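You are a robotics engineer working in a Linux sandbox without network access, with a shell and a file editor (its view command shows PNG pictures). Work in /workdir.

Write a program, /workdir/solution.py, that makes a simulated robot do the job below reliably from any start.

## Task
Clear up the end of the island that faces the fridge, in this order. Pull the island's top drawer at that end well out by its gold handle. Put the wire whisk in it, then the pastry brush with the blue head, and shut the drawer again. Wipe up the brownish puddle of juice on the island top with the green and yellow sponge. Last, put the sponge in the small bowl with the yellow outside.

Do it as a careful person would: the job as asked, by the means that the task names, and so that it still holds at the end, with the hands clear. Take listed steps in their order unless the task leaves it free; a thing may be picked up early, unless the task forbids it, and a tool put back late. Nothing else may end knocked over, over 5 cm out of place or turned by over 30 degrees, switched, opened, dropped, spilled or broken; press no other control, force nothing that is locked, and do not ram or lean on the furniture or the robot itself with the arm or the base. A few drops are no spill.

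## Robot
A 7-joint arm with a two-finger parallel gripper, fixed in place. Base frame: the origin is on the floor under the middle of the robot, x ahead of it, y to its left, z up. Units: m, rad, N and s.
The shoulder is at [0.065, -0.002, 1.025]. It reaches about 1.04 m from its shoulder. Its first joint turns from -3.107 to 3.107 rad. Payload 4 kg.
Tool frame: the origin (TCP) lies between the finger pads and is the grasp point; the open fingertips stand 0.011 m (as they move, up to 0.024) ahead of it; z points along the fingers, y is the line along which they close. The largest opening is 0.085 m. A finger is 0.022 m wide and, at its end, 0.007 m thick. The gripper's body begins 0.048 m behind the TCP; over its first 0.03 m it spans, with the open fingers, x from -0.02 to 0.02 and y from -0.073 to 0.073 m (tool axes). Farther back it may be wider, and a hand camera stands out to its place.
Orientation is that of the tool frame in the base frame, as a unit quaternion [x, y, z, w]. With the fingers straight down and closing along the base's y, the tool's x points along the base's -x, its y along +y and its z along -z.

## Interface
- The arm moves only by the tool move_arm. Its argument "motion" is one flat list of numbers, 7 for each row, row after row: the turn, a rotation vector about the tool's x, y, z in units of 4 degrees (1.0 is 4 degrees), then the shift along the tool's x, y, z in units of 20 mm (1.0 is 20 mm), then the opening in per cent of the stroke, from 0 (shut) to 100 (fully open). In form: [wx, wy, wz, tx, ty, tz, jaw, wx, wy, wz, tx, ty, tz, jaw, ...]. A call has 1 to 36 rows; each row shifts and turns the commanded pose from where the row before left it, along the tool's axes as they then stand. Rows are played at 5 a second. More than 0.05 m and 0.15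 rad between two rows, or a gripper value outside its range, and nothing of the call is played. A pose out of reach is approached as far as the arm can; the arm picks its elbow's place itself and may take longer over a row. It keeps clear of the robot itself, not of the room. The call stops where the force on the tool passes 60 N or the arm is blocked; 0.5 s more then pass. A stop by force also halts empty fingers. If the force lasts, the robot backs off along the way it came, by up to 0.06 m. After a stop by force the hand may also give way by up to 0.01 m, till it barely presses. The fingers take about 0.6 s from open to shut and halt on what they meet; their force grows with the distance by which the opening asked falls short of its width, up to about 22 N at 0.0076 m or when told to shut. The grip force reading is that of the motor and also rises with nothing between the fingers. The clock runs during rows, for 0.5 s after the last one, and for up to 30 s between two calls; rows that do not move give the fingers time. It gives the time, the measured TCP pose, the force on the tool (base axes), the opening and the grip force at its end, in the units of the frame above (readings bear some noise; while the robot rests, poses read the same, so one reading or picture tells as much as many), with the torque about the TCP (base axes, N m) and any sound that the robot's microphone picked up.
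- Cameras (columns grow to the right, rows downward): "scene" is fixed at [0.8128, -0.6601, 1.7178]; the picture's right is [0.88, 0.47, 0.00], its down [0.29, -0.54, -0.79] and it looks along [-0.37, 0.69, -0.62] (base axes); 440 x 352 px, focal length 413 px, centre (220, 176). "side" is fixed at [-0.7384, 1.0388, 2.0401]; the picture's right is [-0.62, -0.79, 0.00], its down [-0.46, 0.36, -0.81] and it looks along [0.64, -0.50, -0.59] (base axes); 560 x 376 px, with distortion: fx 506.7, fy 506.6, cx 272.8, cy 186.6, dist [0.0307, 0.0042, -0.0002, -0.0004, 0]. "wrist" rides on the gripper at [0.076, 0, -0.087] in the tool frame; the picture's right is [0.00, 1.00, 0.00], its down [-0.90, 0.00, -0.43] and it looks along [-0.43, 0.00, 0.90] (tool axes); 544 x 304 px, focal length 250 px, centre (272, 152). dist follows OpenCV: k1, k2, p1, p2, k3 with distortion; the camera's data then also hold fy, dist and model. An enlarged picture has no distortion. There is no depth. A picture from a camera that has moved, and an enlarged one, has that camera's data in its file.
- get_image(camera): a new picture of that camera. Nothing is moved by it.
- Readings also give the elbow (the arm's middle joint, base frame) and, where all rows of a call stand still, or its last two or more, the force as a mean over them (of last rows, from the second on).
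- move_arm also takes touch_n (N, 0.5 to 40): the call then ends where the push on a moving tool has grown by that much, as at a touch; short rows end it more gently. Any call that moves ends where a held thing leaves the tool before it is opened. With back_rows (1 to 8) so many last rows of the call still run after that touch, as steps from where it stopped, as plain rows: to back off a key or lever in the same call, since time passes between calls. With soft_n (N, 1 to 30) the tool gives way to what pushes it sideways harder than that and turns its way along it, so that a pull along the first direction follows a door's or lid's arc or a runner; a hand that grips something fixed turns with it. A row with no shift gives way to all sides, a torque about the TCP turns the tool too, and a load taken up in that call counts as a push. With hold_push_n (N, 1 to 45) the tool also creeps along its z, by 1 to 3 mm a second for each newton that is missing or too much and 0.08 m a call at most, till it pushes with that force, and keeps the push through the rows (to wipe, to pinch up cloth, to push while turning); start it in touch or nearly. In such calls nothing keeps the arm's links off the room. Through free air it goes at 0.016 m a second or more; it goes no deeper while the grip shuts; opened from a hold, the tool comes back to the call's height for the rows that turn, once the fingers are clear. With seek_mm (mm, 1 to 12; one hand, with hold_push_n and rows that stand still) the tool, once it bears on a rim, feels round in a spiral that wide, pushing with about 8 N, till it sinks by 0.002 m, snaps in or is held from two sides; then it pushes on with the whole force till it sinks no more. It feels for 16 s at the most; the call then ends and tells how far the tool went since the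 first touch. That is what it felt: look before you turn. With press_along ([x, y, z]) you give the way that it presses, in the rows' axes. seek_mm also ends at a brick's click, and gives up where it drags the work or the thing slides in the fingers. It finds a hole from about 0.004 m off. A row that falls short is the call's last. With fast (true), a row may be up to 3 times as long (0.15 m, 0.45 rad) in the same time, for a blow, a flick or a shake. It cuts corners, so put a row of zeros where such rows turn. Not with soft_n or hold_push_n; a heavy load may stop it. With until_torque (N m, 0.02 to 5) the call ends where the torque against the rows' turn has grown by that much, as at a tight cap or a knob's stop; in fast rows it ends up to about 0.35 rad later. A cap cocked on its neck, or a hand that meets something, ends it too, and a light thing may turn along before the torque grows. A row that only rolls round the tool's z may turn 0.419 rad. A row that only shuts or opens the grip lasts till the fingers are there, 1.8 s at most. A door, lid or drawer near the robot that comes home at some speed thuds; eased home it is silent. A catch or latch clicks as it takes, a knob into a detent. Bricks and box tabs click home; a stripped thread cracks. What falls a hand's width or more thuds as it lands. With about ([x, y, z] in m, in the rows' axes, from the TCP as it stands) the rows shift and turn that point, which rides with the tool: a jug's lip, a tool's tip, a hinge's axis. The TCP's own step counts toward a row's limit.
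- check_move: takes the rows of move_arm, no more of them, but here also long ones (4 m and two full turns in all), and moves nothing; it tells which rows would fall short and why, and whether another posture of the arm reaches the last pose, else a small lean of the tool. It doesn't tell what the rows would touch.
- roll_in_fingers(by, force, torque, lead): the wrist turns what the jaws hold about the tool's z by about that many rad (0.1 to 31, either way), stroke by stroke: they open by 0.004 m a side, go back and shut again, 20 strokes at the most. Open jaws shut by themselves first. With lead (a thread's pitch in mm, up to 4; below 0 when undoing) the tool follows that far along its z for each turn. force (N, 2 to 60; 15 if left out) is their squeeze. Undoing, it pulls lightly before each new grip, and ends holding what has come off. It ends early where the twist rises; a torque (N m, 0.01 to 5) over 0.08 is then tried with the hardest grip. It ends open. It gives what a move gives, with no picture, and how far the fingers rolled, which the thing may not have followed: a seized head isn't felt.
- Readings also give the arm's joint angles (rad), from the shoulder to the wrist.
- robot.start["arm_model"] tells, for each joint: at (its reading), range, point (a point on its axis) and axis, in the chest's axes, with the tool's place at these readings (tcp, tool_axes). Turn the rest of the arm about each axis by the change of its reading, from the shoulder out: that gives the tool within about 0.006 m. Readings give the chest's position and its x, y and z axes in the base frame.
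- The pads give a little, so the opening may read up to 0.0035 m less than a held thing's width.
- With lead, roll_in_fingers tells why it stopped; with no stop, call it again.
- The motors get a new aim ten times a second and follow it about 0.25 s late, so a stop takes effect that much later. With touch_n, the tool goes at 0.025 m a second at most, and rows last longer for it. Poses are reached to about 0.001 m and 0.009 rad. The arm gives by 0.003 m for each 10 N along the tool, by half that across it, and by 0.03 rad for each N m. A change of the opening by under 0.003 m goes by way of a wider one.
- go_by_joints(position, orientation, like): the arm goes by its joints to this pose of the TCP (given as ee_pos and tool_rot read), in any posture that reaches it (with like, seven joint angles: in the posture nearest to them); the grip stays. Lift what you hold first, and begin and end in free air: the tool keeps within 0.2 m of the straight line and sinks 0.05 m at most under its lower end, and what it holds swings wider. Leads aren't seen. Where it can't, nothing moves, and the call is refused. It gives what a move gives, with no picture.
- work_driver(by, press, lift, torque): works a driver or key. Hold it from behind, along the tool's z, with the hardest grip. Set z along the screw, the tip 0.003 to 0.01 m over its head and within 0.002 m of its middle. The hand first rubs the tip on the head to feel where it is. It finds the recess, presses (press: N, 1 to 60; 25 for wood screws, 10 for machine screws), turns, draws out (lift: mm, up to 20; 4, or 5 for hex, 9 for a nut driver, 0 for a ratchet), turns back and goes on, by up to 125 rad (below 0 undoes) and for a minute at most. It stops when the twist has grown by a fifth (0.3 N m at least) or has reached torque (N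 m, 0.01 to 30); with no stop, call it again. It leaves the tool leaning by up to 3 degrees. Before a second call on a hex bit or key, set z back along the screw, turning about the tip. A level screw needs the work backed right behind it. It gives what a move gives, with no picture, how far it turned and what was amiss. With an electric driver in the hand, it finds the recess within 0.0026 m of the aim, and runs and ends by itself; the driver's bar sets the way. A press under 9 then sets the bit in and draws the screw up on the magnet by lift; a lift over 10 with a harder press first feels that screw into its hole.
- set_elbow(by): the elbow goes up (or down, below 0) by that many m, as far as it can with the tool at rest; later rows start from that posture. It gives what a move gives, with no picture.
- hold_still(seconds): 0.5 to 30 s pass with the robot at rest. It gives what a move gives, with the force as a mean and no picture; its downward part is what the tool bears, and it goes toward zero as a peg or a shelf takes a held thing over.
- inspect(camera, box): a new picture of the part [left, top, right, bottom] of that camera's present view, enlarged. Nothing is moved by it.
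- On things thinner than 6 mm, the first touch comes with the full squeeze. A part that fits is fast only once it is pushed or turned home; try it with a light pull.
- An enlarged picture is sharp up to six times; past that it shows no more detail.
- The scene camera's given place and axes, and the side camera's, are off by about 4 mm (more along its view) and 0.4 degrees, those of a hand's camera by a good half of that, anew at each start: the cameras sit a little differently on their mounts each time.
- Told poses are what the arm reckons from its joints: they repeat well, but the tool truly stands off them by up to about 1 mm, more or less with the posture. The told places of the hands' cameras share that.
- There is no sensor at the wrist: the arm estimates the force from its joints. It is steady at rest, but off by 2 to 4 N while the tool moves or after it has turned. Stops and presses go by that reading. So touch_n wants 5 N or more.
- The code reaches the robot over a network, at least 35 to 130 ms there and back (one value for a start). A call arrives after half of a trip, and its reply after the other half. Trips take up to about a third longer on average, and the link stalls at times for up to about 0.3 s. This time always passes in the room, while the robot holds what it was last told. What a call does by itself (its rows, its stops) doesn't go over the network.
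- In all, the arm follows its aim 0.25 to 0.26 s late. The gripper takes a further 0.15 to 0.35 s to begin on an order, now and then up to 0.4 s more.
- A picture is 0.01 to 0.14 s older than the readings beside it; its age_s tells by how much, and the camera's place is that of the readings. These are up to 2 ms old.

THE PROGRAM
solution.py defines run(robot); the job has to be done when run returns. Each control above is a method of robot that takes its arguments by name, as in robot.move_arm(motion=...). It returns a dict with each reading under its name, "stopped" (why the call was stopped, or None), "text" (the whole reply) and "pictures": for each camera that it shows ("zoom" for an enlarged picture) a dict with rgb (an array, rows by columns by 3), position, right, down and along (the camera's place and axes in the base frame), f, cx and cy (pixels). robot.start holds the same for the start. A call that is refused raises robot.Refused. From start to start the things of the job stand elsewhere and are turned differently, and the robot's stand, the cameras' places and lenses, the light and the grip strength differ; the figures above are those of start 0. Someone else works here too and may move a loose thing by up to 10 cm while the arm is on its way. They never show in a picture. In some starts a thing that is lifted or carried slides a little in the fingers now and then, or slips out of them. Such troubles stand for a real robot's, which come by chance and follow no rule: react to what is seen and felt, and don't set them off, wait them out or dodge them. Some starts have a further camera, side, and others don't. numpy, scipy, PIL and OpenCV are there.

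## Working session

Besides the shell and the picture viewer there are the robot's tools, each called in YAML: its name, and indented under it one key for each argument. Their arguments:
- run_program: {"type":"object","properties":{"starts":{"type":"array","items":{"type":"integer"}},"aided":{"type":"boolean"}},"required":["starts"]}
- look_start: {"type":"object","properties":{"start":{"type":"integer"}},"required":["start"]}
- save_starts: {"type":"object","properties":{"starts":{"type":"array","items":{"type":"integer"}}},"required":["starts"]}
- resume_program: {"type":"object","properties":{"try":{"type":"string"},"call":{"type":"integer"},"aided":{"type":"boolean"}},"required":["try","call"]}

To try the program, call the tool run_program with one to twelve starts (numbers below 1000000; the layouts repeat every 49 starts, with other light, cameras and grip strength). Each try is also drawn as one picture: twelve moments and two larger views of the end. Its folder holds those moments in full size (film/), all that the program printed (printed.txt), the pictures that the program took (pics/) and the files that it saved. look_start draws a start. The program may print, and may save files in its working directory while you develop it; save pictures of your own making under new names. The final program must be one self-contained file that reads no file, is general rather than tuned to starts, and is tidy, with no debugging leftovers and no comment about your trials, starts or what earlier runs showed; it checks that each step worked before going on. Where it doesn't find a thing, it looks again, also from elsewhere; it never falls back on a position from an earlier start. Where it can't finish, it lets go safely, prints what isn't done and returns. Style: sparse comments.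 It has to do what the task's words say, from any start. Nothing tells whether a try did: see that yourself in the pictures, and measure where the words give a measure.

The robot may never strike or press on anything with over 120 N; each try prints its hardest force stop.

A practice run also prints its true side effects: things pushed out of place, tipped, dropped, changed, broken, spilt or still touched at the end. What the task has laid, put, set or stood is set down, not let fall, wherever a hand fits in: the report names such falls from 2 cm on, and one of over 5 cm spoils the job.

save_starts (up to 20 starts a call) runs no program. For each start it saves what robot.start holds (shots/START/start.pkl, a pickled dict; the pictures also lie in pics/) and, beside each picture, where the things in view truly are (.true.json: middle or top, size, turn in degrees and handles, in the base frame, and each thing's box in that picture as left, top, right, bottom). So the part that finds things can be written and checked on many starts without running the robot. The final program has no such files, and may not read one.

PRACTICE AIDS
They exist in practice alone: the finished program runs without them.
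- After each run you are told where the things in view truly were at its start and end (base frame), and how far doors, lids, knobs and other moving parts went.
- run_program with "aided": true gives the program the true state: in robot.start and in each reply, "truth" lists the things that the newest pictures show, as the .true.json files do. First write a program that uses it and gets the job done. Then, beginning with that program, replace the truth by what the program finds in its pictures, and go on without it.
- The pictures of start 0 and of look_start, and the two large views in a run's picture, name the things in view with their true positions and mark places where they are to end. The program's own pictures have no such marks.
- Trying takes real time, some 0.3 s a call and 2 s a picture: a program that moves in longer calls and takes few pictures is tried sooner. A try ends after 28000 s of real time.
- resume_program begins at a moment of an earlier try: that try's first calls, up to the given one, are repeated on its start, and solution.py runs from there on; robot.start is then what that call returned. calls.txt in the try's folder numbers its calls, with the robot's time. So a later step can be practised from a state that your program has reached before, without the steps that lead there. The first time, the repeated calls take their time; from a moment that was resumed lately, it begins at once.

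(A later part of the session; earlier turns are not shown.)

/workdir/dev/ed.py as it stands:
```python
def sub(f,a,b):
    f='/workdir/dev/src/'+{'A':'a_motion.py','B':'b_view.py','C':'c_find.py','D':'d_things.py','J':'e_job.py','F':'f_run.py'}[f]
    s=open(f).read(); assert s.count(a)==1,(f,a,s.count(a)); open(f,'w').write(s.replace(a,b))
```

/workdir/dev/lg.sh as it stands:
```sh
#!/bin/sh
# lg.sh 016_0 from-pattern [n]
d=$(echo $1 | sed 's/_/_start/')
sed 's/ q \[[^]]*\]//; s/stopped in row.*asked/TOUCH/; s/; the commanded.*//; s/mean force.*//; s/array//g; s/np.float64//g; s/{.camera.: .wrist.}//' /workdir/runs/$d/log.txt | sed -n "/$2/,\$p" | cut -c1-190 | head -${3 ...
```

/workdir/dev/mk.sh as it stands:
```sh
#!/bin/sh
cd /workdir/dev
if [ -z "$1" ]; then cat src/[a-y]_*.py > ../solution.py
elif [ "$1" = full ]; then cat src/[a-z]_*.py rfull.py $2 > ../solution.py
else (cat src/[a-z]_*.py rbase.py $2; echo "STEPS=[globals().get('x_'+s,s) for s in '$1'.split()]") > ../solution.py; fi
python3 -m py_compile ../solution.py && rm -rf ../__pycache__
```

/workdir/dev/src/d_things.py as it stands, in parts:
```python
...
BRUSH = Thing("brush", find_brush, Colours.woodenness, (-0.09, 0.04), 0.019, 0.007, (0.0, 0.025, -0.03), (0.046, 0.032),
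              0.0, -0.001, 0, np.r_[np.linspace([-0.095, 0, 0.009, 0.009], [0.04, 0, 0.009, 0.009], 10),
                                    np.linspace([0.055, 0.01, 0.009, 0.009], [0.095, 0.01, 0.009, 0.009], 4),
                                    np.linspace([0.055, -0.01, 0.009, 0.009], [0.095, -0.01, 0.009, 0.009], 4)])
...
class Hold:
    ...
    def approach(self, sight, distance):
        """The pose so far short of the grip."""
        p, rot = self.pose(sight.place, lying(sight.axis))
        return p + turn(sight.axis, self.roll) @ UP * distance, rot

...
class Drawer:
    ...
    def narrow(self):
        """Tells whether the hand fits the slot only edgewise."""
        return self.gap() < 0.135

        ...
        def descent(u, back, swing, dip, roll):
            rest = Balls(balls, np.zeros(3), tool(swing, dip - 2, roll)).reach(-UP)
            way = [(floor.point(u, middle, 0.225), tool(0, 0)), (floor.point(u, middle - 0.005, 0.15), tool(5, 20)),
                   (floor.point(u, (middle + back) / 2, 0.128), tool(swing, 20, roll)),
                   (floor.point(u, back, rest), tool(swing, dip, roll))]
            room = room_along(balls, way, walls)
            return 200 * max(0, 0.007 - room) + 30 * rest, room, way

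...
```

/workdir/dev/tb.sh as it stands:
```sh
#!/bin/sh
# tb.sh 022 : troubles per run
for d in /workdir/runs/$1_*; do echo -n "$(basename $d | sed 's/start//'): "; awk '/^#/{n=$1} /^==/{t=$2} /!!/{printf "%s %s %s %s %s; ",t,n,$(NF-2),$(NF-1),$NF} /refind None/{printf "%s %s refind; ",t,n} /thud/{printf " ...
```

```bash
cd /workdir/dev; cp -r src src_v3; python3 - <<'E'
from ed import sub
sub('D','0.0, -0.001, 0, np.r_','0.0, -0.003, 0, np.r_')
sub('J','''        """None for a rolled hold of the flat brush, which is too unsure."""
        if hold.thing is BRUSH and hold.roll:
            return
        island, drawer, lift = self.island, self.drawer, hold.approach(sight, 0.03)
''','''        """The flat brush sits deepest in upright fingers, and too loosely in rolled ones."""
        if hold.thing is BRUSH and hold.roll:
            return
        island, drawer, lift = self.island, self.drawer, hold.approach(sight, 0.03)
        shallow = abs(hold.rot[0, 2]) * (hold.thing is BRUSH and not drawer.narrow())
''')
sub('J','yield way + descent[1:], cost + 5 * rise','yield way + descent[1:], cost + 5 * (rise + shallow)')
E
./mk.sh full; awk 'length>120{print FILENAME":"FNR}' src/[a-y]_*.py
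```

```text
(no output)
```

run_program:
  starts: [287,140,129,119,120,180,328,334,337,345,353,362]
  aided: true

```text
start 287: the program ran to its end; ended at 271 s after 119 calls; force stops 0; side effects: pastry brush was dropped, not set down; pastry brush was let fall 15 cm into its place; picture: runs/038_start287/film.png
truly, at the start (base frame, m): left top drawer middle [0.718, 0.554, 0.766], slid to 0.0 (shut 0.0, open 0.46); whisk middle [0.37, 0.77, 0.937], turned 90.0 degrees; pastry brush middle [0.66, 0.436, 0.916], turned 31.0 degrees; sponge middle [0.376, 0.551, 0.926]; cereal bowl middle [0.623, 0.793, 0.944], turned 81.0 degrees
truly, at the end (base frame, m): left top drawer middle [0.718, 0.554, 0.766], slid to 0.0 (shut 0.0, open 0.46); whisk middle [0.621, 0.665, 0.769], turned 0.0 degrees; pastry brush middle [0.647, 0.46, 0.748], turned -8.0 degrees; sponge middle [0.629, 0.801, 0.953]; cereal bowl middle [0.623, 0.793, 0.944], turned 80.0 degrees; lemon middle [0.8, 0.92, 0.938], turned 0.0 degrees; apple middle [0.437, 1.041, 0.955], turned 0.0 degrees; serving bowl middle [0.47, 1.05, 0.96], turned 0.0 degrees; orange middle [0.503, 1.071, 0.956], turned 39.0 degrees; water jug middle [0.72, 1.05, 1.015], turned -60.0 degrees; kitchen scale middle [0.92, 0.77, 0.919], turned 0.0 degrees
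truly, parts that move: left top drawer slides from 0 (shut) to 460 (open) mm: 0 at the start, 0 to 395.9 on the way, 0 at the end; left pantry door turns from 0 (shut) to 95 (open) degrees: 0 at the start, 0 to 0 on the way, 0 at the end; right pantry door turns from 0 (shut) to 105 (open) degrees: 0 at the start, 0 to 0 on the way, 0 at the end; kitchen scale tare button slides from 0 (shut) to 2 (open) mm: -0 at the start, -0 to -0 on the way, -0 at the end; dial turns from 0 (shut) to 355 (open) degrees: 0 at the start, 0 to 0 on the way, 0 at the end
17 21 24 17 11 20 9 All done.

start 140: the program ran to its end; ended at 269 s after 117 calls; force stops 0; side effects: none; picture: runs/038_start140/film.png
truly, at the start (base frame, m): left top drawer middle [0.718, 0.554, 0.766], slid to 0.0 (shut 0.0, open 0.46); whisk middle [0.37, 0.77, 0.937], turned 90.0 degrees; pastry brush middle [0.66, 0.436, 0.916], turned 31.0 degrees; sponge middle [0.376, 0.551, 0.926]; cereal bowl middle [0.623, 0.793, 0.944], turned 81.0 degrees
truly, at the end (base frame, m): left top drawer middle [0.718, 0.554, 0.766], slid to 0.0 (shut 0.0, open 0.46); whisk middle [0.618, 0.663, 0.769], turned -1.0 degrees; pastry brush middle [0.656, 0.457, 0.748], turned -1.0 degrees; sponge middle [0.629, 0.802, 0.953]; cereal bowl middle [0.623, 0.793, 0.944], turned 80.0 degrees; lemon middle [0.8, 0.92, 0.938], turned 0.0 degrees; apple middle [0.437, 1.041, 0.955], turned 0.0 degrees; serving bowl middle [0.47, 1.05, 0.96], turned 0.0 degrees; orange middle [0.503, 1.071, 0.956], turned 39.0 degrees; water jug middle [0.72, 1.05, 1.015], turned -60.0 degrees; kitchen scale middle [0.92, 0.77, 0.919], turned 0.0 degrees
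truly, parts that move: left top drawer slides from 0 (shut) to 460 (open) mm: 0 at the start, 0 to 395.8 on the way, 0 at the end; left pantry door turns from 0 (shut) to 95 (open) degrees: 0 at the start, 0 to 0 on the way, 0 at the end; right pantry door turns from 0 (shut) to 105 (open) degrees: 0 at the start, 0 to 0 on the way, 0 at the end; kitchen scale tare button slides from 0 (shut) to 2 (open) mm: -0 at the start, -0 to -0 on the way, -0 at the end; dial turns from 0 (shut) to 355 (open) degrees: 0 at the start, 0 to 0 on the way, 0 at the end
16 20 24 17 11 20 9 All done.

start 129: the program ran to its end; ended at 280 s after 128 calls; force stops 0; side effects: none; picture: runs/038_start129/film.png
truly, at the start (base frame, m): left top drawer middle [0.722, -0.01, 0.766], slid to 0.0 (shut 0.0, open 0.46); whisk middle [0.549, 0.298, 0.937], turned -152.0 degrees; pastry brush middle [0.438, 0.127, 0.916], turned -45.0 degrees; sponge middle [0.415, 0.056, 0.926]; cereal bowl middle [0.795, 0.291, 0.944], turned -140.0 degrees
truly, at the end (base frame, m): left top drawer middle [0.722, -0.01, 0.766], slid to 0.0001 (shut 0.0, open 0.46); whisk middle [0.624, 0.002, 0.769], turned 139.0 degrees; pastry brush middle [0.659, -0.078, 0.748], turned -45.0 degrees; sponge middle [0.796, 0.29, 0.95]; cereal bowl middle [0.795, 0.291, 0.944], turned -140.0 degrees; apple middle [0.868, 0.533, 0.955], turned -45.0 degrees; serving bowl middle [0.898, 0.516, 0.96], turned -45.0 degrees; orange middle [0.936, 0.508, 0.956], turned -6.0 degrees; lemon middle [1.039, 0.191, 0.938], turned -45.0 degrees; water jug middle [1.075, 0.339, 1.015], turned -105.0 degrees
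truly, parts that move: left top drawer slides from 0 (shut) to 460 (open) mm: 0 at the start, 0 to 197.1 on the way, 0.1 at the end; kitchen scale tare button slides from 0 (shut) to 2 (open) mm: -0 at the start, -0 to -0 on the way, -0 at the end; left pantry door turns from 0 (shut) to 95 (open) degrees: 0 at the start, 0 to 0 on the way, 0 at the end; right pantry door turns from 0 (shut) to 105 (open) degrees: 0 at the start, 0 to 0 on the way, 0 at the end
16 16 19 32 12 23 10 All done.

start 119: the program ran to its end; ended at 261 s after 116 calls; force stops 0; side effects: none; picture: runs/038_start119/film.png
truly, at the start (base frame, m): left top drawer middle [0.793, 0.062, 0.766], slid to 0.0 (shut 0.0, open 0.46); whisk middle [0.677, 0.456, 0.937], turned -118.0 degrees; pastry brush middle [0.527, 0.224, 0.916], turned 70.0 degrees; sponge middle [0.65, 0.113, 0.926]; cereal bowl middle [0.843, 0.356, 0.944], turned 116.0 degrees
truly, at the end (base frame, m): left top drawer middle [0.793, 0.061, 0.766], slid to 0.0004 (shut 0.0, open 0.46); whisk middle [0.682, 0.187, 0.769], turned -46.0 degrees; pastry brush middle [0.623, 0.094, 0.748], turned 135.0 degrees; sponge middle [0.847, 0.359, 0.951]; cereal bowl middle [0.843, 0.356, 0.944], turned 116.0 degrees; apple middle [0.939, 0.604, 0.955], turned -45.0 degrees; serving bowl middle [0.969, 0.587, 0.96], turned -45.0 degrees; orange middle [1.007, 0.579, 0.956], turned -6.0 degrees; lemon middle [1.11, 0.262, 0.938], turned -45.0 degrees; water jug middle [1.145, 0.411, 1.015], turned -105.0 degrees
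truly, parts that move: left top drawer slides from 0 (shut) to 460 (open) mm: 0 at the start, 0 to 297 on the way, 0.4 at the end; kitchen scale tare button slides from 0 (shut) to 2 (open) mm: -0 at the start, -0 to -0 on the way, -0 at the end; right pantry door turns from 0 (shut) to 105 (open) degrees: 0 at the start, 0 to 0 on the way, 0 at the end; left pantry door turns from 0 (shut) to 95 (open) degrees: 0 at the start, 0 to 0 on the way, 0 at the end
16 22 18 19 12 20 9 All done.

start 120: the program ran to its end; ended at 275 s after 127 calls; force stops 0; side effects: none; picture: runs/038_start120/film.png
truly, at the start (base frame, m): left top drawer middle [0.722, 0.203, 0.766], slid to 0.0 (shut 0.0, open 0.46); whisk middle [0.633, 0.589, 0.937], turned -144.0 degrees; pastry brush middle [0.384, 0.294, 0.916], turned 146.0 degrees; sponge middle [0.449, 0.455, 0.926]; cereal bowl middle [0.802, 0.432, 0.944], turned 142.0 degrees
truly, at the end (base frame, m): left top drawer middle [0.722, 0.203, 0.766], slid to 0.0 (shut 0.0, open 0.46); whisk middle [0.554, 0.274, 0.768], turned -44.0 degrees; pastry brush middle [0.5, 0.281, 0.748], turned 135.0 degrees; sponge middle [0.805, 0.434, 0.951]; cereal bowl middle [0.802, 0.432, 0.944], turned 142.0 degrees; lemon middle [1.039, 0.403, 0.938], turned -45.0 degrees; kitchen scale middle [1.018, 0.213, 0.919], turned -45.0 degrees; water jug middle [1.075, 0.552, 1.015], turned -105.0 degrees; serving bowl middle [0.898, 0.729, 0.96], turned -45.0 degrees; apple middle [0.868, 0.746, 0.955], turned -45.0 degrees; orange middle [0.936, 0.721, 0.956], turned -6.0 degrees; kitchen scale tare button middle [0.996, 0.113, 0.929], slid to -0.0 (shut 0.0, open 0.002)
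truly, parts that move: left top drawer slides from 0 (shut) to 460 (open) mm: 0 at the start, 0 to 197 on the way, 0 at the end; kitchen scale tare button slides from 0 (shut) to 2 (open) mm: -0 at the start, -0 to -0 on the way, -0 at the end; right pantry door turns from 0 (shut) to 105 (open) degrees: 0 at the start, 0 to 0 on the way, 0 at the end; left pantry door turns from 0 (shut) to 95 (open) degrees: 0 at the start, 0 to 0 on the way, 0 at the end
16 25 22 21 13 21 9 All done.

start 180: the program ran to its end; ended at 309 s after 141 calls; force stops 0; side effects: none; picture: runs/038_start180/film.png
truly, at the start (base frame, m): left top drawer middle [0.793, 0.061, 0.766], slid to 0.0 (shut 0.0, open 0.46); whisk middle [0.7, 0.46, 0.937], turned 45.0 degrees; pastry brush middle [0.646, 0.106, 0.916], turned 159.0 degrees; sponge middle [0.45, 0.218, 0.926]; cereal bowl middle [0.869, 0.306, 0.944], turned 73.0 degrees
truly, at the end (base frame, m): left top drawer middle [0.793, 0.061, 0.766], slid to 0.0 (shut 0.0, open 0.46); whisk middle [0.67, 0.199, 0.769], turned 135.0 degrees; pastry brush middle [0.669, 0.044, 0.748], turned 135.0 degrees; sponge middle [0.872, 0.308, 0.951]; cereal bowl middle [0.869, 0.306, 0.944], turned 73.0 degrees; lemon middle [1.11, 0.262, 0.938], turned -45.0 degrees; apple middle [0.939, 0.604, 0.955], turned -45.0 degrees; serving bowl middle [0.969, 0.587, 0.96], turned -45.0 degrees; water jug middle [1.146, 0.41, 1.015], turned -105.0 degrees; orange middle [1.007, 0.579, 0.956], turned -6.0 degrees; kitchen scale middle [1.089, 0.071, 0.919], turned -45.0 degrees
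truly, parts that move: left top drawer slides from 0 (shut) to 460 (open) mm: 0 at the start, 0 to 297.2 on the way, 0 at the end; kitchen scale tare button slides from 0 (shut) to 2 (open) mm: -0 at the start, -0 to -0 on the way, -0 at the end; left pantry door turns from 0 (shut) to 95 (open) degrees: 0 at the start, 0 to 0 on the way, 0 at the end; right pantry door turns from 0 (shut) to 105 (open) degrees: 0 at the start, 0 to 0 on the way, 0 at the end
16 21 19 45 11 19 10 All done.

start 328: the program ran to its end; ended at 339 s after 159 calls; force stops 0; side effects: none; picture: runs/038_start328/film.png
truly, at the start (base frame, m): left top drawer middle [0.318, 0.604, 0.766], slid to 0.0 (shut 0.0, open 0.46); whisk middle [0.029, 0.831, 0.937], turned 0.0 degrees; pastry brush middle [0.044, 0.432, 0.916], turned 170.0 degrees; sponge middle [0.065, 0.563, 0.926]; cereal bowl middle [0.277, 0.83, 0.944], turned 166.0 degrees
truly, at the end (base frame, m): left top drawer middle [0.318, 0.604, 0.766], slid to 0.0001 (shut 0.0, open 0.46); whisk middle [0.251, 0.506, 0.767], turned -3.0 degrees; pastry brush middle [0.105, 0.498, 0.765], turned 180.0 degrees; sponge middle [0.28, 0.833, 0.951]; cereal bowl middle [0.277, 0.83, 0.944], turned 166.0 degrees; lemon middle [0.4, 0.97, 0.938], turned 0.0 degrees; kitchen scale middle [0.52, 0.82, 0.919], turned 0.0 degrees; kitchen scale tare button middle [0.575, 0.734, 0.929], slid to -0.0 (shut 0.0, open 0.002); water jug middle [0.32, 1.1, 1.015], turned -60.0 degrees
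truly, parts that move: left top drawer slides from 0 (shut) to 460 (open) mm: 0 at the start, 0 to 182.5 on the way, 0.1 at the end; kitchen scale tare button slides from 0 (shut) to 2 (open) mm: -0 at the start, -0 to -0 on the way, -0 at the end; right pantry door turns from 0 (shut) to 105 (open) degrees: 0 at the start, 0 to 0 on the way, 0 at the end; left pantry door turns from 0 (shut) to 95 (open) degrees: 0 at the start, 0 to 0 on the way, 0 at the end; dial turns from 0 (shut) to 355 (open) degrees: 0 at the start, 0 to 0 on the way, 0 at the end
17 23 24 50 10 23 12 All done.

start 334: the program ran to its end; ended at 285 s after 123 calls; force stops 0; side effects: none; picture: runs/038_start334/film.png
truly, at the start (base frame, m): left top drawer middle [0.652, 0.274, 0.766], slid to 0.0 (shut 0.0, open 0.46); whisk middle [0.53, 0.639, 0.937], turned 49.0 degrees; pastry brush middle [0.445, 0.302, 0.916], turned -142.0 degrees; sponge middle [0.347, 0.446, 0.926]; cereal bowl middle [0.707, 0.594, 0.944], turned -45.0 degrees
truly, at the end (base frame, m): left top drawer middle [0.652, 0.274, 0.766], slid to 0.0 (shut 0.0, open 0.46); whisk middle [0.552, 0.282, 0.769], turned 137.0 degrees; pastry brush middle [0.561, 0.224, 0.748], turned -45.0 degrees; sponge middle [0.709, 0.597, 0.951]; cereal bowl middle [0.707, 0.594, 0.944], turned -45.0 degrees; apple middle [0.797, 0.816, 0.955], turned -45.0 degrees; serving bowl middle [0.827, 0.799, 0.96], turned -45.0 degrees; lemon middle [0.969, 0.474, 0.938], turned -45.0 degrees; orange middle [0.865, 0.791, 0.956], turned -6.0 degrees; water jug middle [1.004, 0.623, 1.015], turned -105.0 degrees
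truly, parts that move: left top drawer slides from 0 (shut) to 460 (open) mm: 0 at the start, 0 to 181.7 on the way, 0 at the end; kitchen scale tare button slides from 0 (shut) to 2 (open) mm: -0 at the start, -0 to -0 on the way, -0 at the end; right pantry door turns from 0 (shut) to 105 (open) degrees: 0 at the start, 0 to 0 on the way, 0 at the end; left pantry door turns from 0 (shut) to 95 (open) degrees: 0 at the start, 0 to 0 on the way, 0 at the end
18 23 22 19 10 21 10 All done.

start 337: the program ran to its end; ended at 249 s after 116 calls; force stops 0; side effects: none; picture: runs/038_start337/film.png
truly, at the start (base frame, m): left top drawer middle [0.518, 0.604, 0.766], slid to 0.0 (shut 0.0, open 0.46); whisk middle [0.17, 0.82, 0.937], turned 90.0 degrees; pastry brush middle [0.342, 0.49, 0.916], turned -67.0 degrees; sponge middle [0.161, 0.593, 0.926]; cereal bowl middle [0.425, 0.885, 0.944], turned -5.0 degrees
truly, at the end (base frame, m): left top drawer middle [0.518, 0.604, 0.766], slid to 0.0 (shut 0.0, open 0.46); whisk middle [0.331, 0.528, 0.769], turned -180.0 degrees; pastry brush middle [0.488, 0.506, 0.748], turned 0.0 degrees; sponge middle [0.426, 0.889, 0.951]; cereal bowl middle [0.425, 0.885, 0.944], turned -5.0 degrees; lemon middle [0.6, 0.97, 0.938], turned 0.0 degrees; serving bowl middle [0.27, 1.1, 0.96], turned 0.0 degrees; apple middle [0.237, 1.091, 0.955], turned 0.0 degrees; water jug middle [0.52, 1.1, 1.015], turned -60.0 degrees; kitchen scale middle [0.72, 0.82, 0.919], turned 0.0 degrees; orange middle [0.303, 1.121, 0.956], turned 39.0 degrees; kitchen scale tare button middle [0.775, 0.734, 0.929], slid to -0.0 (shut 0.0, open 0.002)
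truly, parts that move: left top drawer slides from 0 (shut) to 460 (open) mm: 0 at the start, 0 to 182.5 on the way, 0 at the end; kitchen scale tare button slides from 0 (shut) to 2 (open) mm: -0 at the start, -0 to -0 on the way, -0 at the end; right pantry door turns from 0 (shut) to 105 (open) degrees: 0 at the start, 0 to 0 on the way, 0 at the end; left pantry door turns from 0 (shut) to 95 (open) degrees: 0 at the start, 0 to 0 on the way, 0 at the end; dial turns from 0 (shut) to 355 (open) degrees: 0 at the start, 0 to 0 on the way, 0 at the end
15 20 21 18 9 23 10 All done.

start 345: the program ran to its end; ended at 324 s after 145 calls; force stops 0; side effects: none; picture: runs/038_start345/film.png
truly, at the start (base frame, m): left top drawer middle [0.468, 0.554, 0.766], slid to 0.0 (shut 0.0, open 0.46); whisk middle [0.136, 0.741, 0.937], turned 71.0 degrees; pastry brush middle [0.291, 0.414, 0.916], turned 92.0 degrees; sponge middle [0.154, 0.508, 0.926]; cereal bowl middle [0.392, 0.76, 0.944], turned -173.0 degrees
truly, at the end (base frame, m): left top drawer middle [0.468, 0.554, 0.766], slid to 0.0 (shut 0.0, open 0.46); whisk middle [0.507, 0.536, 0.769], turned 78.0 degrees; pastry brush middle [0.342, 0.488, 0.748], turned 101.0 degrees; sponge middle [0.393, 0.762, 0.951]; cereal bowl middle [0.392, 0.76, 0.944], turned -173.0 degrees; lemon middle [0.55, 0.92, 0.938], turned 0.0 degrees; kitchen scale middle [0.67, 0.77, 0.919], turned 0.0 degrees; water jug middle [0.47, 1.05, 1.015], turned -60.0 degrees; kitchen scale tare button middle [0.725, 0.684, 0.929], slid to -0.0 (shut 0.0, open 0.002); serving bowl middle [0.22, 1.05, 0.96], turned 0.0 degrees; apple middle [0.187, 1.041, 0.955], turned 0.0 degrees
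truly, parts that move: left top drawer slides from 0 (shut) to 460 (open) mm: 0 at the start, 0 to 132.5 on the way, 0 at the end; left pantry door turns from 0 (shut) to 95 (open) degrees: 0 at the start, 0 to 0 on the way, 0 at the end; right pantry door turns from 0 (shut) to 105 (open) degrees: 0 at the start, 0 to 0 on the way, 0 at the end; kitchen scale tare button slides from 0 (shut) to 2 (open) mm: -0 at the start, -0 to -0 on the way, -0 at the end; dial turns from 0 (shut) to 355 (open) degrees: 0 at the start, 0 to 0 on the way, 0 at the end
21 23 27 30 9 25 10 All done.

start 353: the program ran to its end; ended at 335 s after 153 calls; force stops 0; side effects: none; picture: runs/038_start353/film.png
truly, at the start (base frame, m): left top drawer middle [0.368, 0.554, 0.766], slid to 0.0 (shut 0.0, open 0.46); whisk middle [0.003, 0.696, 0.937], turned 74.0 degrees; pastry brush middle [0.149, 0.457, 0.916], turned -178.0 degrees; sponge middle [0.025, 0.386, 0.926]; cereal bowl middle [0.18, 0.785, 0.944], turned -107.0 degrees
truly, at the end (base frame, m): left top drawer middle [0.368, 0.554, 0.766], slid to 0.0 (shut 0.0, open 0.46); whisk middle [0.222, 0.524, 0.769], turned 76.0 degrees; pastry brush middle [0.376, 0.491, 0.748], turned 102.0 degrees; sponge middle [0.18, 0.788, 0.951]; cereal bowl middle [0.18, 0.785, 0.944], turned -107.0 degrees; apple middle [0.087, 1.041, 0.955], turned 0.0 degrees; serving bowl middle [0.12, 1.05, 0.96], turned 0.0 degrees; lemon middle [0.45, 0.92, 0.938], turned 0.0 degrees; orange middle [0.153, 1.071, 0.956], turned 39.0 degrees; water jug middle [0.37, 1.05, 1.015], turned -60.0 degrees
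truly, parts that move: left top drawer slides from 0 (shut) to 460 (open) mm: 0 at the start, 0 to 132.5 on the way, 0 at the end; kitchen scale tare button slides from 0 (shut) to 2 (open) mm: -0 at the start, -0 to -0 on the way, -0 at the end; right pantry door turns from 0 (shut) to 105 (open) degrees: 0 at the start, 0 to 0 on the way, 0 at the end; left pantry door turns from 0 (shut) to 95 (open) degrees: 0 at the start, 0 to 0 on the way, 0 at the end
33 24 23 23 10 31 9 All done.

start 362: the program ran to its end; ended at 318 s after 148 calls; force stops 0; side effects: none; picture: runs/038_start362/film.png
truly, at the start (base frame, m): left top drawer middle [0.468, 0.554, 0.766], slid to 0.0 (shut 0.0, open 0.46); whisk middle [0.12, 0.77, 0.937], turned 90.0 degrees; pastry brush middle [0.132, 0.402, 0.916], turned 48.0 degrees; sponge middle [0.17, 0.56, 0.926]; cereal bowl middle [0.347, 0.792, 0.944], turned -116.0 degrees
truly, at the end (base frame, m): left top drawer middle [0.468, 0.554, 0.766], slid to 0.0 (shut 0.0, open 0.46); whisk middle [0.333, 0.534, 0.769], turned 75.0 degrees; pastry brush middle [0.456, 0.499, 0.748], turned 79.0 degrees; sponge middle [0.348, 0.795, 0.951]; cereal bowl middle [0.347, 0.792, 0.944], turned -117.0 degrees; lemon middle [0.55, 0.92, 0.938], turned 0.0 degrees; serving bowl middle [0.22, 1.05, 0.96], turned 0.0 degrees; apple middle [0.187, 1.041, 0.955], turned 0.0 degrees; water jug middle [0.47, 1.05, 1.015], turned -60.0 degrees; orange middle [0.253, 1.071, 0.956], turned 39.0 degrees; kitchen scale middle [0.67, 0.77, 0.919], turned 0.0 degrees
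truly, parts that move: left top drawer slides from 0 (shut) to 460 (open) mm: 0 at the start, 0 to 132.5 on the way, 0 at the end; kitchen scale tare button slides from 0 (shut) to 2 (open) mm: -0 at the start, -0 to -0 on the way, -0 at the end; right pantry door turns from 0 (shut) to 105 (open) degrees: 0 at the start, 0 to 0 on the way, 0 at the end; left pantry door turns from 0 (shut) to 95 (open) degrees: 0 at the start, 0 to 0 on the way, 0 at the end
20 21 25 40 9 21 12 All done.
```

```bash
cd /workdir/dev; ./tb.sh 038; ./lg.sh 038_287 '== brush' 40; echo; ./lg.sh 038_180 '== brush' 75 | grep -v rank | tail -62
```

```text
038_119: 
038_120: 
038_129: brush #64 brush slipped out; 
038_140: brush #72 THUD; brush #73 brush slipped out; 
038_180: brush #68 brush slipped out; 
038_287: brush #74 THUD; brush #75 brush slipped out; 
038_328: brush #81 into the drawer; 
038_334: 
038_337: 
038_345: brush #79 refind; 
038_353: 
038_362: brush #68 no way there; 
== brush
   > rank (24, 0.62) 0.1s
#63 153.9 move 12  [0.5826, 0.3796, 1.1477] F [1.1, 1.6, -0.4] w 0.0852 0.1  
#64 get_image 
   > follow_bowl False 0.1s
   > locate (([0.6582, 0.4346, 0.9103]), ([0.8673, 0.4977, 0.    ]), 1.33) 0.5s
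   > resting ((0.91), (0.0)) 0.0s
   > rank (30, 0.62) 0.2s
   > rank (44, 2.38) 0.2s
#65 160.4 move 8  [0.6544, 0.4321, 1.0116] F [1.3, 1.9, 1.6] w 0.0464 0.1  
#66 161.9 go_b 0  [0.6547, 0.4325, 1.0126] F [-0.1, 1.9, -2.2] w 0.0464 0.0 dq 0.01 
#67 get_image 
   > refind (([0.6581, 0.4348, 0.9103]), ([0.8594, 0.5113, 0.    ]), 0.76) 0.1s
#68 163.2 move 2  [0.6544, 0.4336, 0.9733] F [0.7, 2.5, -0.7] w 0.0464 0.1  
#69 165.6 move 9 {'touch_n': 8} [0.6558, 0.4326, 0.9341] F [0.4, 0.0, 3.2] w 0.0464 0.3  
#70 get_image 
   > refind (([0.658 , 0.435 , 0.9103]), ([0.8651, 0.5017, 0.    ]), 0.73) 0.1s
#71 167.2 move 2  [0.6545, 0.4338, 0.9366] F [-2.0, 0.1, 6.0] w 0.0204 32.6  
   MOVED 72 pastry brush [0.661 0.434 0.938] by [ 2. -3. 22.] in tool [ 1. -0. 22.] 30.0
#72 169.0 move 2  [0.656, 0.4311, 0.9593] F [-0.7, -0.7, -0.6] w 0.0204 33.0  
   MOVED 73 pastry brush [0.652 0.06  0.94 ] by [  -9. -374.    2.] in tool [-0.  1. 23.] 0.0
#73 173.9 move 18  [0.6467, 0.0606, 0.9625] F [-0.6, -1.3, -0.3] w 0.0192 32.8  
   MOVED 74 pastry brush [0.647 0.064 0.748] by [  -5.    4. -192.] in tool [-42.  -2. 170.] -8.0
#74 176.4 move 36 {'touch_n': 7} [0.6471, 0.061, 0.9228] F [2.5, -1.3, -0.5] w 0.0 24.9  heard: thud | stopped in row 10: the held thing left the tool
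#75 177.6 move 3  [0.6471, 0.0602, 0.9652] F [0.9, 0.5, -1.1] w 0.0 25.0  
   !! Trouble the brush slipped out
#76 178.5 move 2  [0.646, 0.0606, 1.02] F [-1.3, 1.7, -1.1] w 0.0 25.0  
   > rank (22, 0.21) 0.1s
#77 182.2 move 15  [0.6214, 0.0976, 1.0805] F [2.0, -0.1, -0.2] w 0.0852 0.0  
#78 183.8 go_b 0  [0.6207, 0.0978, 1.0805] F [1.9, 1.4, -0.4] w 0.0852 0.0 dq 0.03 
#79 get_image 
   > in drawer brush (([0.6451, 0.0639, 0.7423]), ([ 0.99  , -0.1412,  0.    ]), 1.23)
== shut
   > rank (12, 0.63) 0.1s
#80 188.0 move 16  [0.7039, -0.2274, 0.7811] F [0.7, 1.6, -0.4] w 0.034 0.0  
#81 190.2 move 8  [0.692, -0.1537, 0.8267] F [3.2, 0.6, -1.4] w 0.034 0.0  
#82 191.2 move 2  [0.707, -0.1153, 0.8084] F [1.0, 1.2, 0.1] w 0.034 0.1  
#83 193.3 move 7 {'touch_n': 8} [0.7191, -0.0855, 0.7944] F [-0.1, -0.6, 1.1] w 0.034 0.1  
#84 194.6 move 2  [0.719, -0.084, 0.7985] F [-1.6, 3.5, 4.9] w 0.0136 32.1  
   MOVED 85 whisk [0.621 0.446 0.769] by [  0. 177.   0.] in tool [-206. -116.  282.] 0.0

#58 145.2 move 8  [0.6055, 0.0955, 1.162] F [-1.7, -2.8, 0.6] w 0.0852 0.0  
#59 get_image 
   > follow_bowl False 0.0s
   > locate (([0.6477, 0.1033, 0.9098]), ([-0.9468,  0.3218,  0.    ]), 1.36) 0.4s
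   > resting ((0.91), (0.0)) 0.0s
#60 151.6 move 8  [0.648, 0.1042, 1.0117] F [-1.9, -3.3, 0.4] w 0.0464 0.0  
#61 152.8 go_b 0  [0.6475, 0.1032, 1.0109] F [-1.7, -2.7, -1.1] w 0.0464 0.1 dq 0.01 
#62 get_image 
   > refind (([0.6486, 0.1057, 0.9098]), ([-0.933 ,  0.3599,  0.    ]), 0.76) 0.1s
#63 154.1 move 2  [0.6489, 0.1053, 0.971] F [-1.9, -2.8, 0.3] w 0.0464 0.0  
#64 156.3 move 8 {'touch_n': 8} [0.6483, 0.1058, 0.9317] F [0.4, -0.4, 2.5] w 0.0464 0.2  
#65 get_image 
   > refind (([0.6485, 0.1056, 0.9098]), ([-0.932 ,  0.3624,  0.    ]), 0.7) 0.1s
   MOVED 66 pastry brush [0.647 0.108 0.916] by [1. 2. 0.] in tool [-2. -0. 18.] 160.0
#66 158.1 move 2  [0.6487, 0.1072, 0.9342] F [0.3, 1.5, 5.0] w 0.02 33.9  
   MOVED 67 pastry brush [0.645 0.103 0.939] by [-2. -5. 23.] in tool [-2. -0. 19.] 159.0
#67 159.2 move 2  [0.6466, 0.1022, 0.9583] F [0.3, 0.2, -0.6] w 0.02 33.6  
   MOVED 68 pastry brush [ 0.604 -0.018  0.916] by [ -41. -121.  -23.] in tool [ -11. -112.   47.] 129.0
#68 162.4 move 15  [0.533, -0.1056, 0.9627] F [-0.5, 0.7, 0.3] w 0.0 24.0  stopped in row 13: the held thing left the tool
   !! Trouble the brush slipped out
#69 163.4 move 2  [0.5332, -0.1049, 1.0195] F [0.4, 0.5, 1.2] w 0.0 24.4  
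#70 165.7 move 8  [0.481, -0.1389, 1.0471] F [0.4, 1.3, 0.7] w 0.0852 0.2  
#71 168.0 move 8  [0.4354, -0.159, 1.0803] F [-0.7, 1.1, -0.7] w 0.0852 0.0  
#72 169.1 go_b 0  [0.4357, -0.1586, 1.0804] F [-0.5, 1.4, -0.2] w 0.0852 0.1 dq 0.03 
#73 get_image 
   > in drawer brush None
#74 170.8 move 4  [0.4329, -0.0631, 1.0805] F [0.2, -0.2, -0.4] w 0.0852 0.1  
#75 172.0 go_b 0  [0.4329, -0.0635, 1.08] F [0.3, -0.2, -0.7] w 0.0852 0.1 dq 0.17 
#76 get_image 
   > in drawer brush None
#77 174.5 move 8  [0.5259, -0.1794, 1.1022] F [0.8, 1.0, 0.2] w 0.0852 0.0  
#78 175.9 move 4  [0.5773, -0.2989, 1.0813] F [0.3, 0.9, 0.8] w 0.0852 0.0  
#79 get_image 
   > in drawer brush None
#80 178.4 move 8  [0.4248, -0.2402, 1.0801] F [-0.6, 0.9, 0.4] w 0.0852 0.1  
#81 get_image 
   > in drawer brush None
#82 181.4 move 10  [0.4913, -0.0965, 1.1629] F [0.0, 0.2, 0.2] w 0.0852 0.0  
#83 182.9 go_b 0  [0.4913, -0.0964, 1.1629] F [-0.5, 1.1, -1.5] w 0.0852 0.1 dq 0.07 
#84 get_image 
   > follow_bowl False 0.0s
#85 184.8 move 4  [0.5616, -0.0199, 1.1618] F [1.2, 0.3, 0.6] w 0.0852 0.1  
#86 get_image 
   > follow_bowl False 0.0s
   > locate (([ 0.6044, -0.0222,  0.9098]), ([-0.6533,  0.7571, -0.    ]), 1.34) 0.8s
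   > resting ((0.91), (0.0)) 0.0s
#87 194.1 move 8  [0.6049, -0.0217, 1.0117] F [0.5, 0.4, 0.5] w 0.046 0.0  
#88 get_image 
   > refind (([ 0.6058, -0.0211,  0.9098]), ([-0.6293,  0.7772,  0.    ]), 0.8) 0.1s
#89 195.4 move 2  [0.6049, -0.0209, 0.9711] F [0.2, 1.0, 1.4] w 0.046 0.1  
#90 197.8 move 9 {'touch_n': 8} [0.6064, -0.0215, 0.9316] F [-1.1, 1.1, 2.7] w 0.046 0.6  
#91 get_image 
   > refind (([ 0.6067, -0.0203,  0.9098]), ([-0.6176,  0.7865,  0.    ]), 0.71) 0.1s
#92 200.4 move 2  [0.6071, -0.0224, 0.9344] F [-1.1, -1.6, 6.7] w 0.0196 33.5  
   MOVED 93 pastry brush [ 0.601 -0.018  0.939] by [-3.  0. 23.] in tool [-5.  0. 19.] 129.0
#93 201.4 move 2  [0.6042, -0.0217, 0.9576] F [0.6, 0.0, -0.6] w 0.0196 33.6  
   MOVED 94 pastry brush [ 0.459 -0.164  0.945] by [-142. -146.    6.] in tool [-9.  0. 19.] 135.0
#94 204.5 move 12  [0.4655, -0.1703, 0.9636] F [-1.1, -0.2, -0.9] w 0.0188 34.0  
   MOVED 95 pastry brush [ 0.459 -0.165  0.766] by [   0.   -1. -179.] in tool [-9.  0. 18.] 135.0
#95 212.3 move 36 {'touch_n': 7} [0.4658, -0.1713, 0.7841] F [0.1, -1.0, -0.5] w 0.0188 34.0  
   MOVED 96 pastry brush [ 0.459 -0.165  0.748] by [  0.   0. -18.] in tool [-9.  0. 18.] 135.0
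#96 214.2 move 9 {'touch_n': 7} [0.4654, -0.1711, 0.7664] F [-0.6, 0.0, -0.1] w 0.0188 33.5  TOUCH
```

```bash
cd /workdir/dev; ./lg.sh 038_328 '== whisk' 140 | grep -v -e rank -e follow_bowl -e go_b -e get_image | tail -88 | cut -c1-150
```

```text
#52 122.5 move 2  [-0.0128, 0.8024, 0.9771] F [-1.4, 2.5, 4.0] w 0.032 0.1  
#53 124.6 move 8 {'touch_n': 8} [-0.0133, 0.8208, 0.9416] F [-0.7, -0.7, 0.1] w 0.032 0.0  
   > refind (([-0.0443,  0.8305,  0.909 ]), ([0.9989, 0.0465, 0.    ]), 0.72) 0.1s
#55 126.1 move 2  [-0.0132, 0.8208, 0.9421] F [-0.6, 0.1, 0.6] w 0.0204 43.7  
   MOVED 56 whisk [0.028 0.815 0.979] by [ -1. -16.  42.] in tool [-44.   5.  -2.] -1.0
#56 127.7 move 4  [-0.0144, 0.8043, 0.9848] F [-0.6, 1.4, -0.2] w 0.0204 44.0  
   MOVED 57 whisk [0.25  0.311 0.984] by [ 222. -504.    5.] in tool [-43.   4.  -1.] -3.0
#57 132.2 move 20  [0.2082, 0.3069, 0.993] F [-1.3, -2.5, -0.7] w 0.0204 43.9  
   MOVED 58 whisk [0.25  0.312 0.805] by [   0.    1. -179.] in tool [-43.   5.  -1.] -3.0
#58 140.0 move 36 {'touch_n': 7} [0.2083, 0.3071, 0.8141] F [-1.1, 1.3, -2.1] w 0.0204 43.6  
   MOVED 59 whisk [0.25  0.322 0.768] by [  0.  10. -37.] in tool [-43.   4.  -1.] -3.0
#59 142.6 move 13 {'touch_n': 7} [0.208, 0.3175, 0.7774] F [2.6, 1.2, 1.8] w 0.0204 43.4  TOUCH
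   MOVED 60 whisk [0.251 0.325 0.767] by [ 1.  3. -1.] in tool [-44.   8.  -1.] -3.0
#60 143.8 move 2  [0.208, 0.3174, 0.7774] F [2.6, 1.6, 1.9] w 0.0304 0.0  
#61 146.7 move 12  [0.2089, 0.3077, 0.9924] F [1.0, 0.9, 0.1] w 0.0304 0.0  
#62 150.6 move 16  [0.2193, 0.2528, 1.0799] F [1.5, 3.4, 0.3] w 0.0853 0.1  
   > in drawer whisk (([0.1756, 0.3154, 0.7414]), ([0.9999, 0.0106, 0.    ]), 2.23)
== brush
#65 155.3 move 8  [0.155, 0.3443, 1.0874] F [3.1, 2.2, 0.8] w 0.0853 0.0  
#67 158.6 move 5  [0.0867, 0.4114, 1.1622] F [3.0, 1.2, -1.4] w 0.0853 0.1  
   > locate (([0.0477, 0.4287, 0.909 ]), ([-0.9916,  0.1293, -0.    ]), 1.5) 0.5s
   > resting ((0.909), (0.0)) 0.0s
#70 167.3 move 8  [0.0474, 0.4292, 1.0092] F [2.3, 0.7, 0.5] w 0.0464 0.0  
   > refind (([0.048 , 0.4307, 0.909 ]), ([-0.9865,  0.1638,  0.    ]), 0.79) 0.1s
#72 168.4 move 2  [0.0484, 0.4308, 0.9707] F [2.4, 1.5, -1.3] w 0.0464 0.1  
#73 170.8 move 9 {'touch_n': 8} [0.048, 0.4305, 0.9308] F [-0.1, 0.7, 2.3] w 0.0464 0.2  
   > refind (([0.048 , 0.4305, 0.909 ]), ([-0.9864,  0.1643,  0.    ]), 0.75) 0.1s
#75 172.5 move 2  [0.0474, 0.4304, 0.9335] F [-0.2, -2.4, 7.2] w 0.0196 44.4  
   MOVED 76 pastry brush [0.045 0.43  0.939] by [ 1. -2. 23.] in tool [ 4.  1. 18.] 170.0
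#76 173.4 move 2  [0.0491, 0.4286, 0.9569] F [0.7, 0.4, -0.4] w 0.0196 43.2  
   MOVED 77 pastry brush [0.138 0.308 0.945] by [  93. -122.    6.] in tool [ 4.  1. 18.] 179.0
#77 176.2 move 11  [0.1423, 0.3072, 0.9629] F [1.6, -1.9, 3.2] w 0.0196 43.6  
   MOVED 78 whisk [0.251 0.328 0.767] by [0. 3. 0.] in tool [-106.   14.   21.] -3.0
   MOVED 78 pastry brush [0.141 0.315 0.77 ] by [   3.    7. -175.] in tool [ 4.  1. 17.] 179.0
#78 184.0 move 36 {'touch_n': 7} [0.1444, 0.3144, 0.7873] F [-0.5, -0.1, 1.2] w 0.0196 43.2  
   MOVED 79 pastry brush [0.141 0.317 0.769] by [ 0.  2. -1.] in tool [ 4.  0. 17.] 180.0
#79 185.0 move 10 {'touch_n': 7} [0.1445, 0.3166, 0.7863] F [-0.5, -1.1, 3.6] w 0.0196 43.6  TOUCH
   MOVED 80 whisk [0.251 0.325 0.767] by [ 0. -3.  0.] in tool [-108.   21.  194.] -3.0
   MOVED 80 pastry brush [0.139 0.307 0.944] by [ -2. -10. 175.] in tool [ 5.  1. 18.] 179.0
#80 187.4 move 9  [0.1437, 0.3063, 0.9616] F [0.2, 2.3, -1.3] w 0.0196 44.3  
   MOVED 81 pastry brush [0.044 0.43  0.943] by [-95. 123.  -1.] in tool [ 4.  1. 18.] 172.0
#81 190.2 move 11  [0.0482, 0.4284, 0.9607] F [1.1, 0.9, -1.4] w 0.0196 43.7  
   !! Trouble the brush does not go into the drawer
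   MOVED 82 pastry brush [0.043 0.431 0.945] by [-1.  1.  2.] in tool [ 4.  0. 17.] 170.0
#82 191.5 move 4  [0.0471, 0.4301, 0.9623] F [1.6, 3.6, -0.5] w 0.0196 44.1  
   MOVED 83 pastry brush [0.043 0.432 0.916] by [  0.   1. -29.] in tool [ 4.  1. 18.] 170.0
#83 193.8 move 7 {'touch_n': 6} [0.0471, 0.4303, 0.9337] F [-0.6, -1.5, -0.3] w 0.0196 44.5  TOUCH
#84 195.1 move 2  [0.0471, 0.4303, 0.9337] F [-0.7, -0.9, -1.4] w 0.0312 0.0  
#85 196.3 move 3  [0.0473, 0.4302, 1.019] F [-1.2, -2.2, 0.3] w 0.0312 0.1  
#86 198.6 move 8  [0.0838, 0.4096, 1.1621] F [-1.8, -1.7, 0.3] w 0.0848 0.0  
   > locate (([0.0472, 0.428 , 0.909 ]), ([-0.9912,  0.1321, -0.    ]), 1.43) 0.4s
   > resting ((0.909), (0.0)) 0.0s
#88 205.3 move 8  [0.0474, 0.4278, 1.0084] F [-0.6, -0.7, -0.8] w 0.0456 0.1  
   > refind (([0.0475, 0.4301, 0.909 ]), ([-0.9862,  0.1659,  0.    ]), 0.79) 0.0s
   MOVED 90 pastry brush [0.097 0.425 0.916] by [54. -6.  0.] in tool [-50.   3.  55.] 170.0
#90 206.6 move 2  [0.0475, 0.4302, 0.971] F [1.1, -0.4, -1.6] w 0.0456 0.0  
#91 208.9 move 9 {'touch_n': 8} [0.0479, 0.4306, 0.9311] F [-3.7, -1.9, 1.5] w 0.0456 0.1  
   > refind (([0.0485, 0.4345, 0.909 ]), ([-0.9794,  0.2019,  0.    ]), 0.6) 0.1s
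#93 210.5 move 2  [0.0478, 0.4303, 0.9324] F [-3.2, -3.4, 5.0] w 0.036 43.6  
#94 212.4 move 2  [0.0479, 0.4303, 0.9325] F [-3.4, -2.9, 0.3] w 0.0456 0.1  
#95 213.6 move 3  [0.0472, 0.4301, 1.0083] F [-2.2, -3.3, 2.7] w 0.0456 0.0  
#96 215.8 move 8  [0.0841, 0.4083, 1.1621] F [-3.7, -0.8, 0.9] w 0.0853 0.2  
   > locate (([0.1001, 0.4204, 0.909 ]), ([-0.9936,  0.113 , -0.    ]), 1.35) 0.4s
   > resting ((0.909), (0.0)) 0.0s
#98 222.6 move 8  [0.1009, 0.42, 1.0102] F [-0.7, -1.9, 0.7] w 0.0464 0.1  
   > refind (([0.1004, 0.4223, 0.909 ]), ([-0.9879,  0.1551,  0.    ]), 0.76) 0.1s
#100 223.7 move 2  [0.1003, 0.4218, 0.9701] F [-2.3, -2.6, 2.0] w 0.0464 0.0  
#101 225.8 move 8 {'touch_n': 8} [0.1008, 0.4231, 0.931] F [1.3, 1.5, 1.3] w 0.0464 0.1  
   > refind (([0.1005, 0.4225, 0.909 ]), ([-0.9876,  0.157 ,  0.    ]), 0.68) 0.1s
#103 227.5 move 2  [0.1, 0.4229, 0.9335] F [0.7, -1.1, 8.4] w 0.0196 43.6  
   MOVED 104 pastry brush [0.098 0.422 0.94 ] by [ 2. -2. 24.] in tool [ 4.  1. 17.] 171.0
#104 228.5 move 2  [0.1015, 0.4207, 0.9574] F [2.2, -0.5, -0.3] w 0.0196 43.7  
   MOVED 105 pastry brush [0.103 0.308 0.943] by [   5. -114.    3.] in tool [ 4.  1. 19.] 180.0
#105 230.7 move 8  [0.1073, 0.3067, 0.9615] F [-0.5, 0.3, -1.5] w 0.0196 44.1  
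   MOVED 106 whisk [0.251 0.328 0.767] by [0. 3. 0.] in tool [-141.   13.   19.] -3.0
   MOVED 106 pastry brush [0.106 0.315 0.767] by [   3.    7. -176.] in tool [ 4.  1. 18.] -180.0
#106 238.4 move 36 {'touch_n': 7} [0.1097, 0.3143, 0.785] F [1.1, -0.4, 1.3] w 0.0196 43.8  
   MOVED 107 pastry brush [0.105 0.319 0.764] by [-1.  4. -3.] in tool [ 4.  1. 17.] -180.0
#107 239.7 move 10 {'touch_n': 7} [0.1088, 0.3181, 0.7812] F [0.4, 1.2, 3.0] w 0.0196 43.5  TOUCH
   MOVED 108 whisk [0.251 0.324 0.767] by [ 0. -3.  0.] in tool [-141.    7.   14.] -3.0
   MOVED 108 pastry brush [0.105 0.316 0.765] by [ 0. -3.  1.] in tool [ 5. -0. 15.] 180.0
#108 241.0 move 2  [0.1096, 0.3161, 0.7804] F [-0.2, 1.1, -0.3] w 0.03 0.1  
#109 243.6 move 10  [0.1086, 0.308, 0.9633] F [1.7, 1.1, -1.1] w 0.03 0.1  
#110 245.9 move 8  [0.17, 0.2663, 0.987] F [2.9, 2.1, -1.4] w 0.0848 0.1  
#112 250.2 move 8  [0.2189, 0.2525, 1.0802] F [-0.6, 4.1, 1.6] w 0.0848 0.0  
   > in drawer brush (([0.1051, 0.3152, 0.7414]), ([-0.9998, -0.0215,  0.    ]), 1.19)
== shut
#115 254.6 move 8  [0.3069, 0.194, 0.9421] F [-1.7, 2.8, -0.8] w 0.034 0.1  
```

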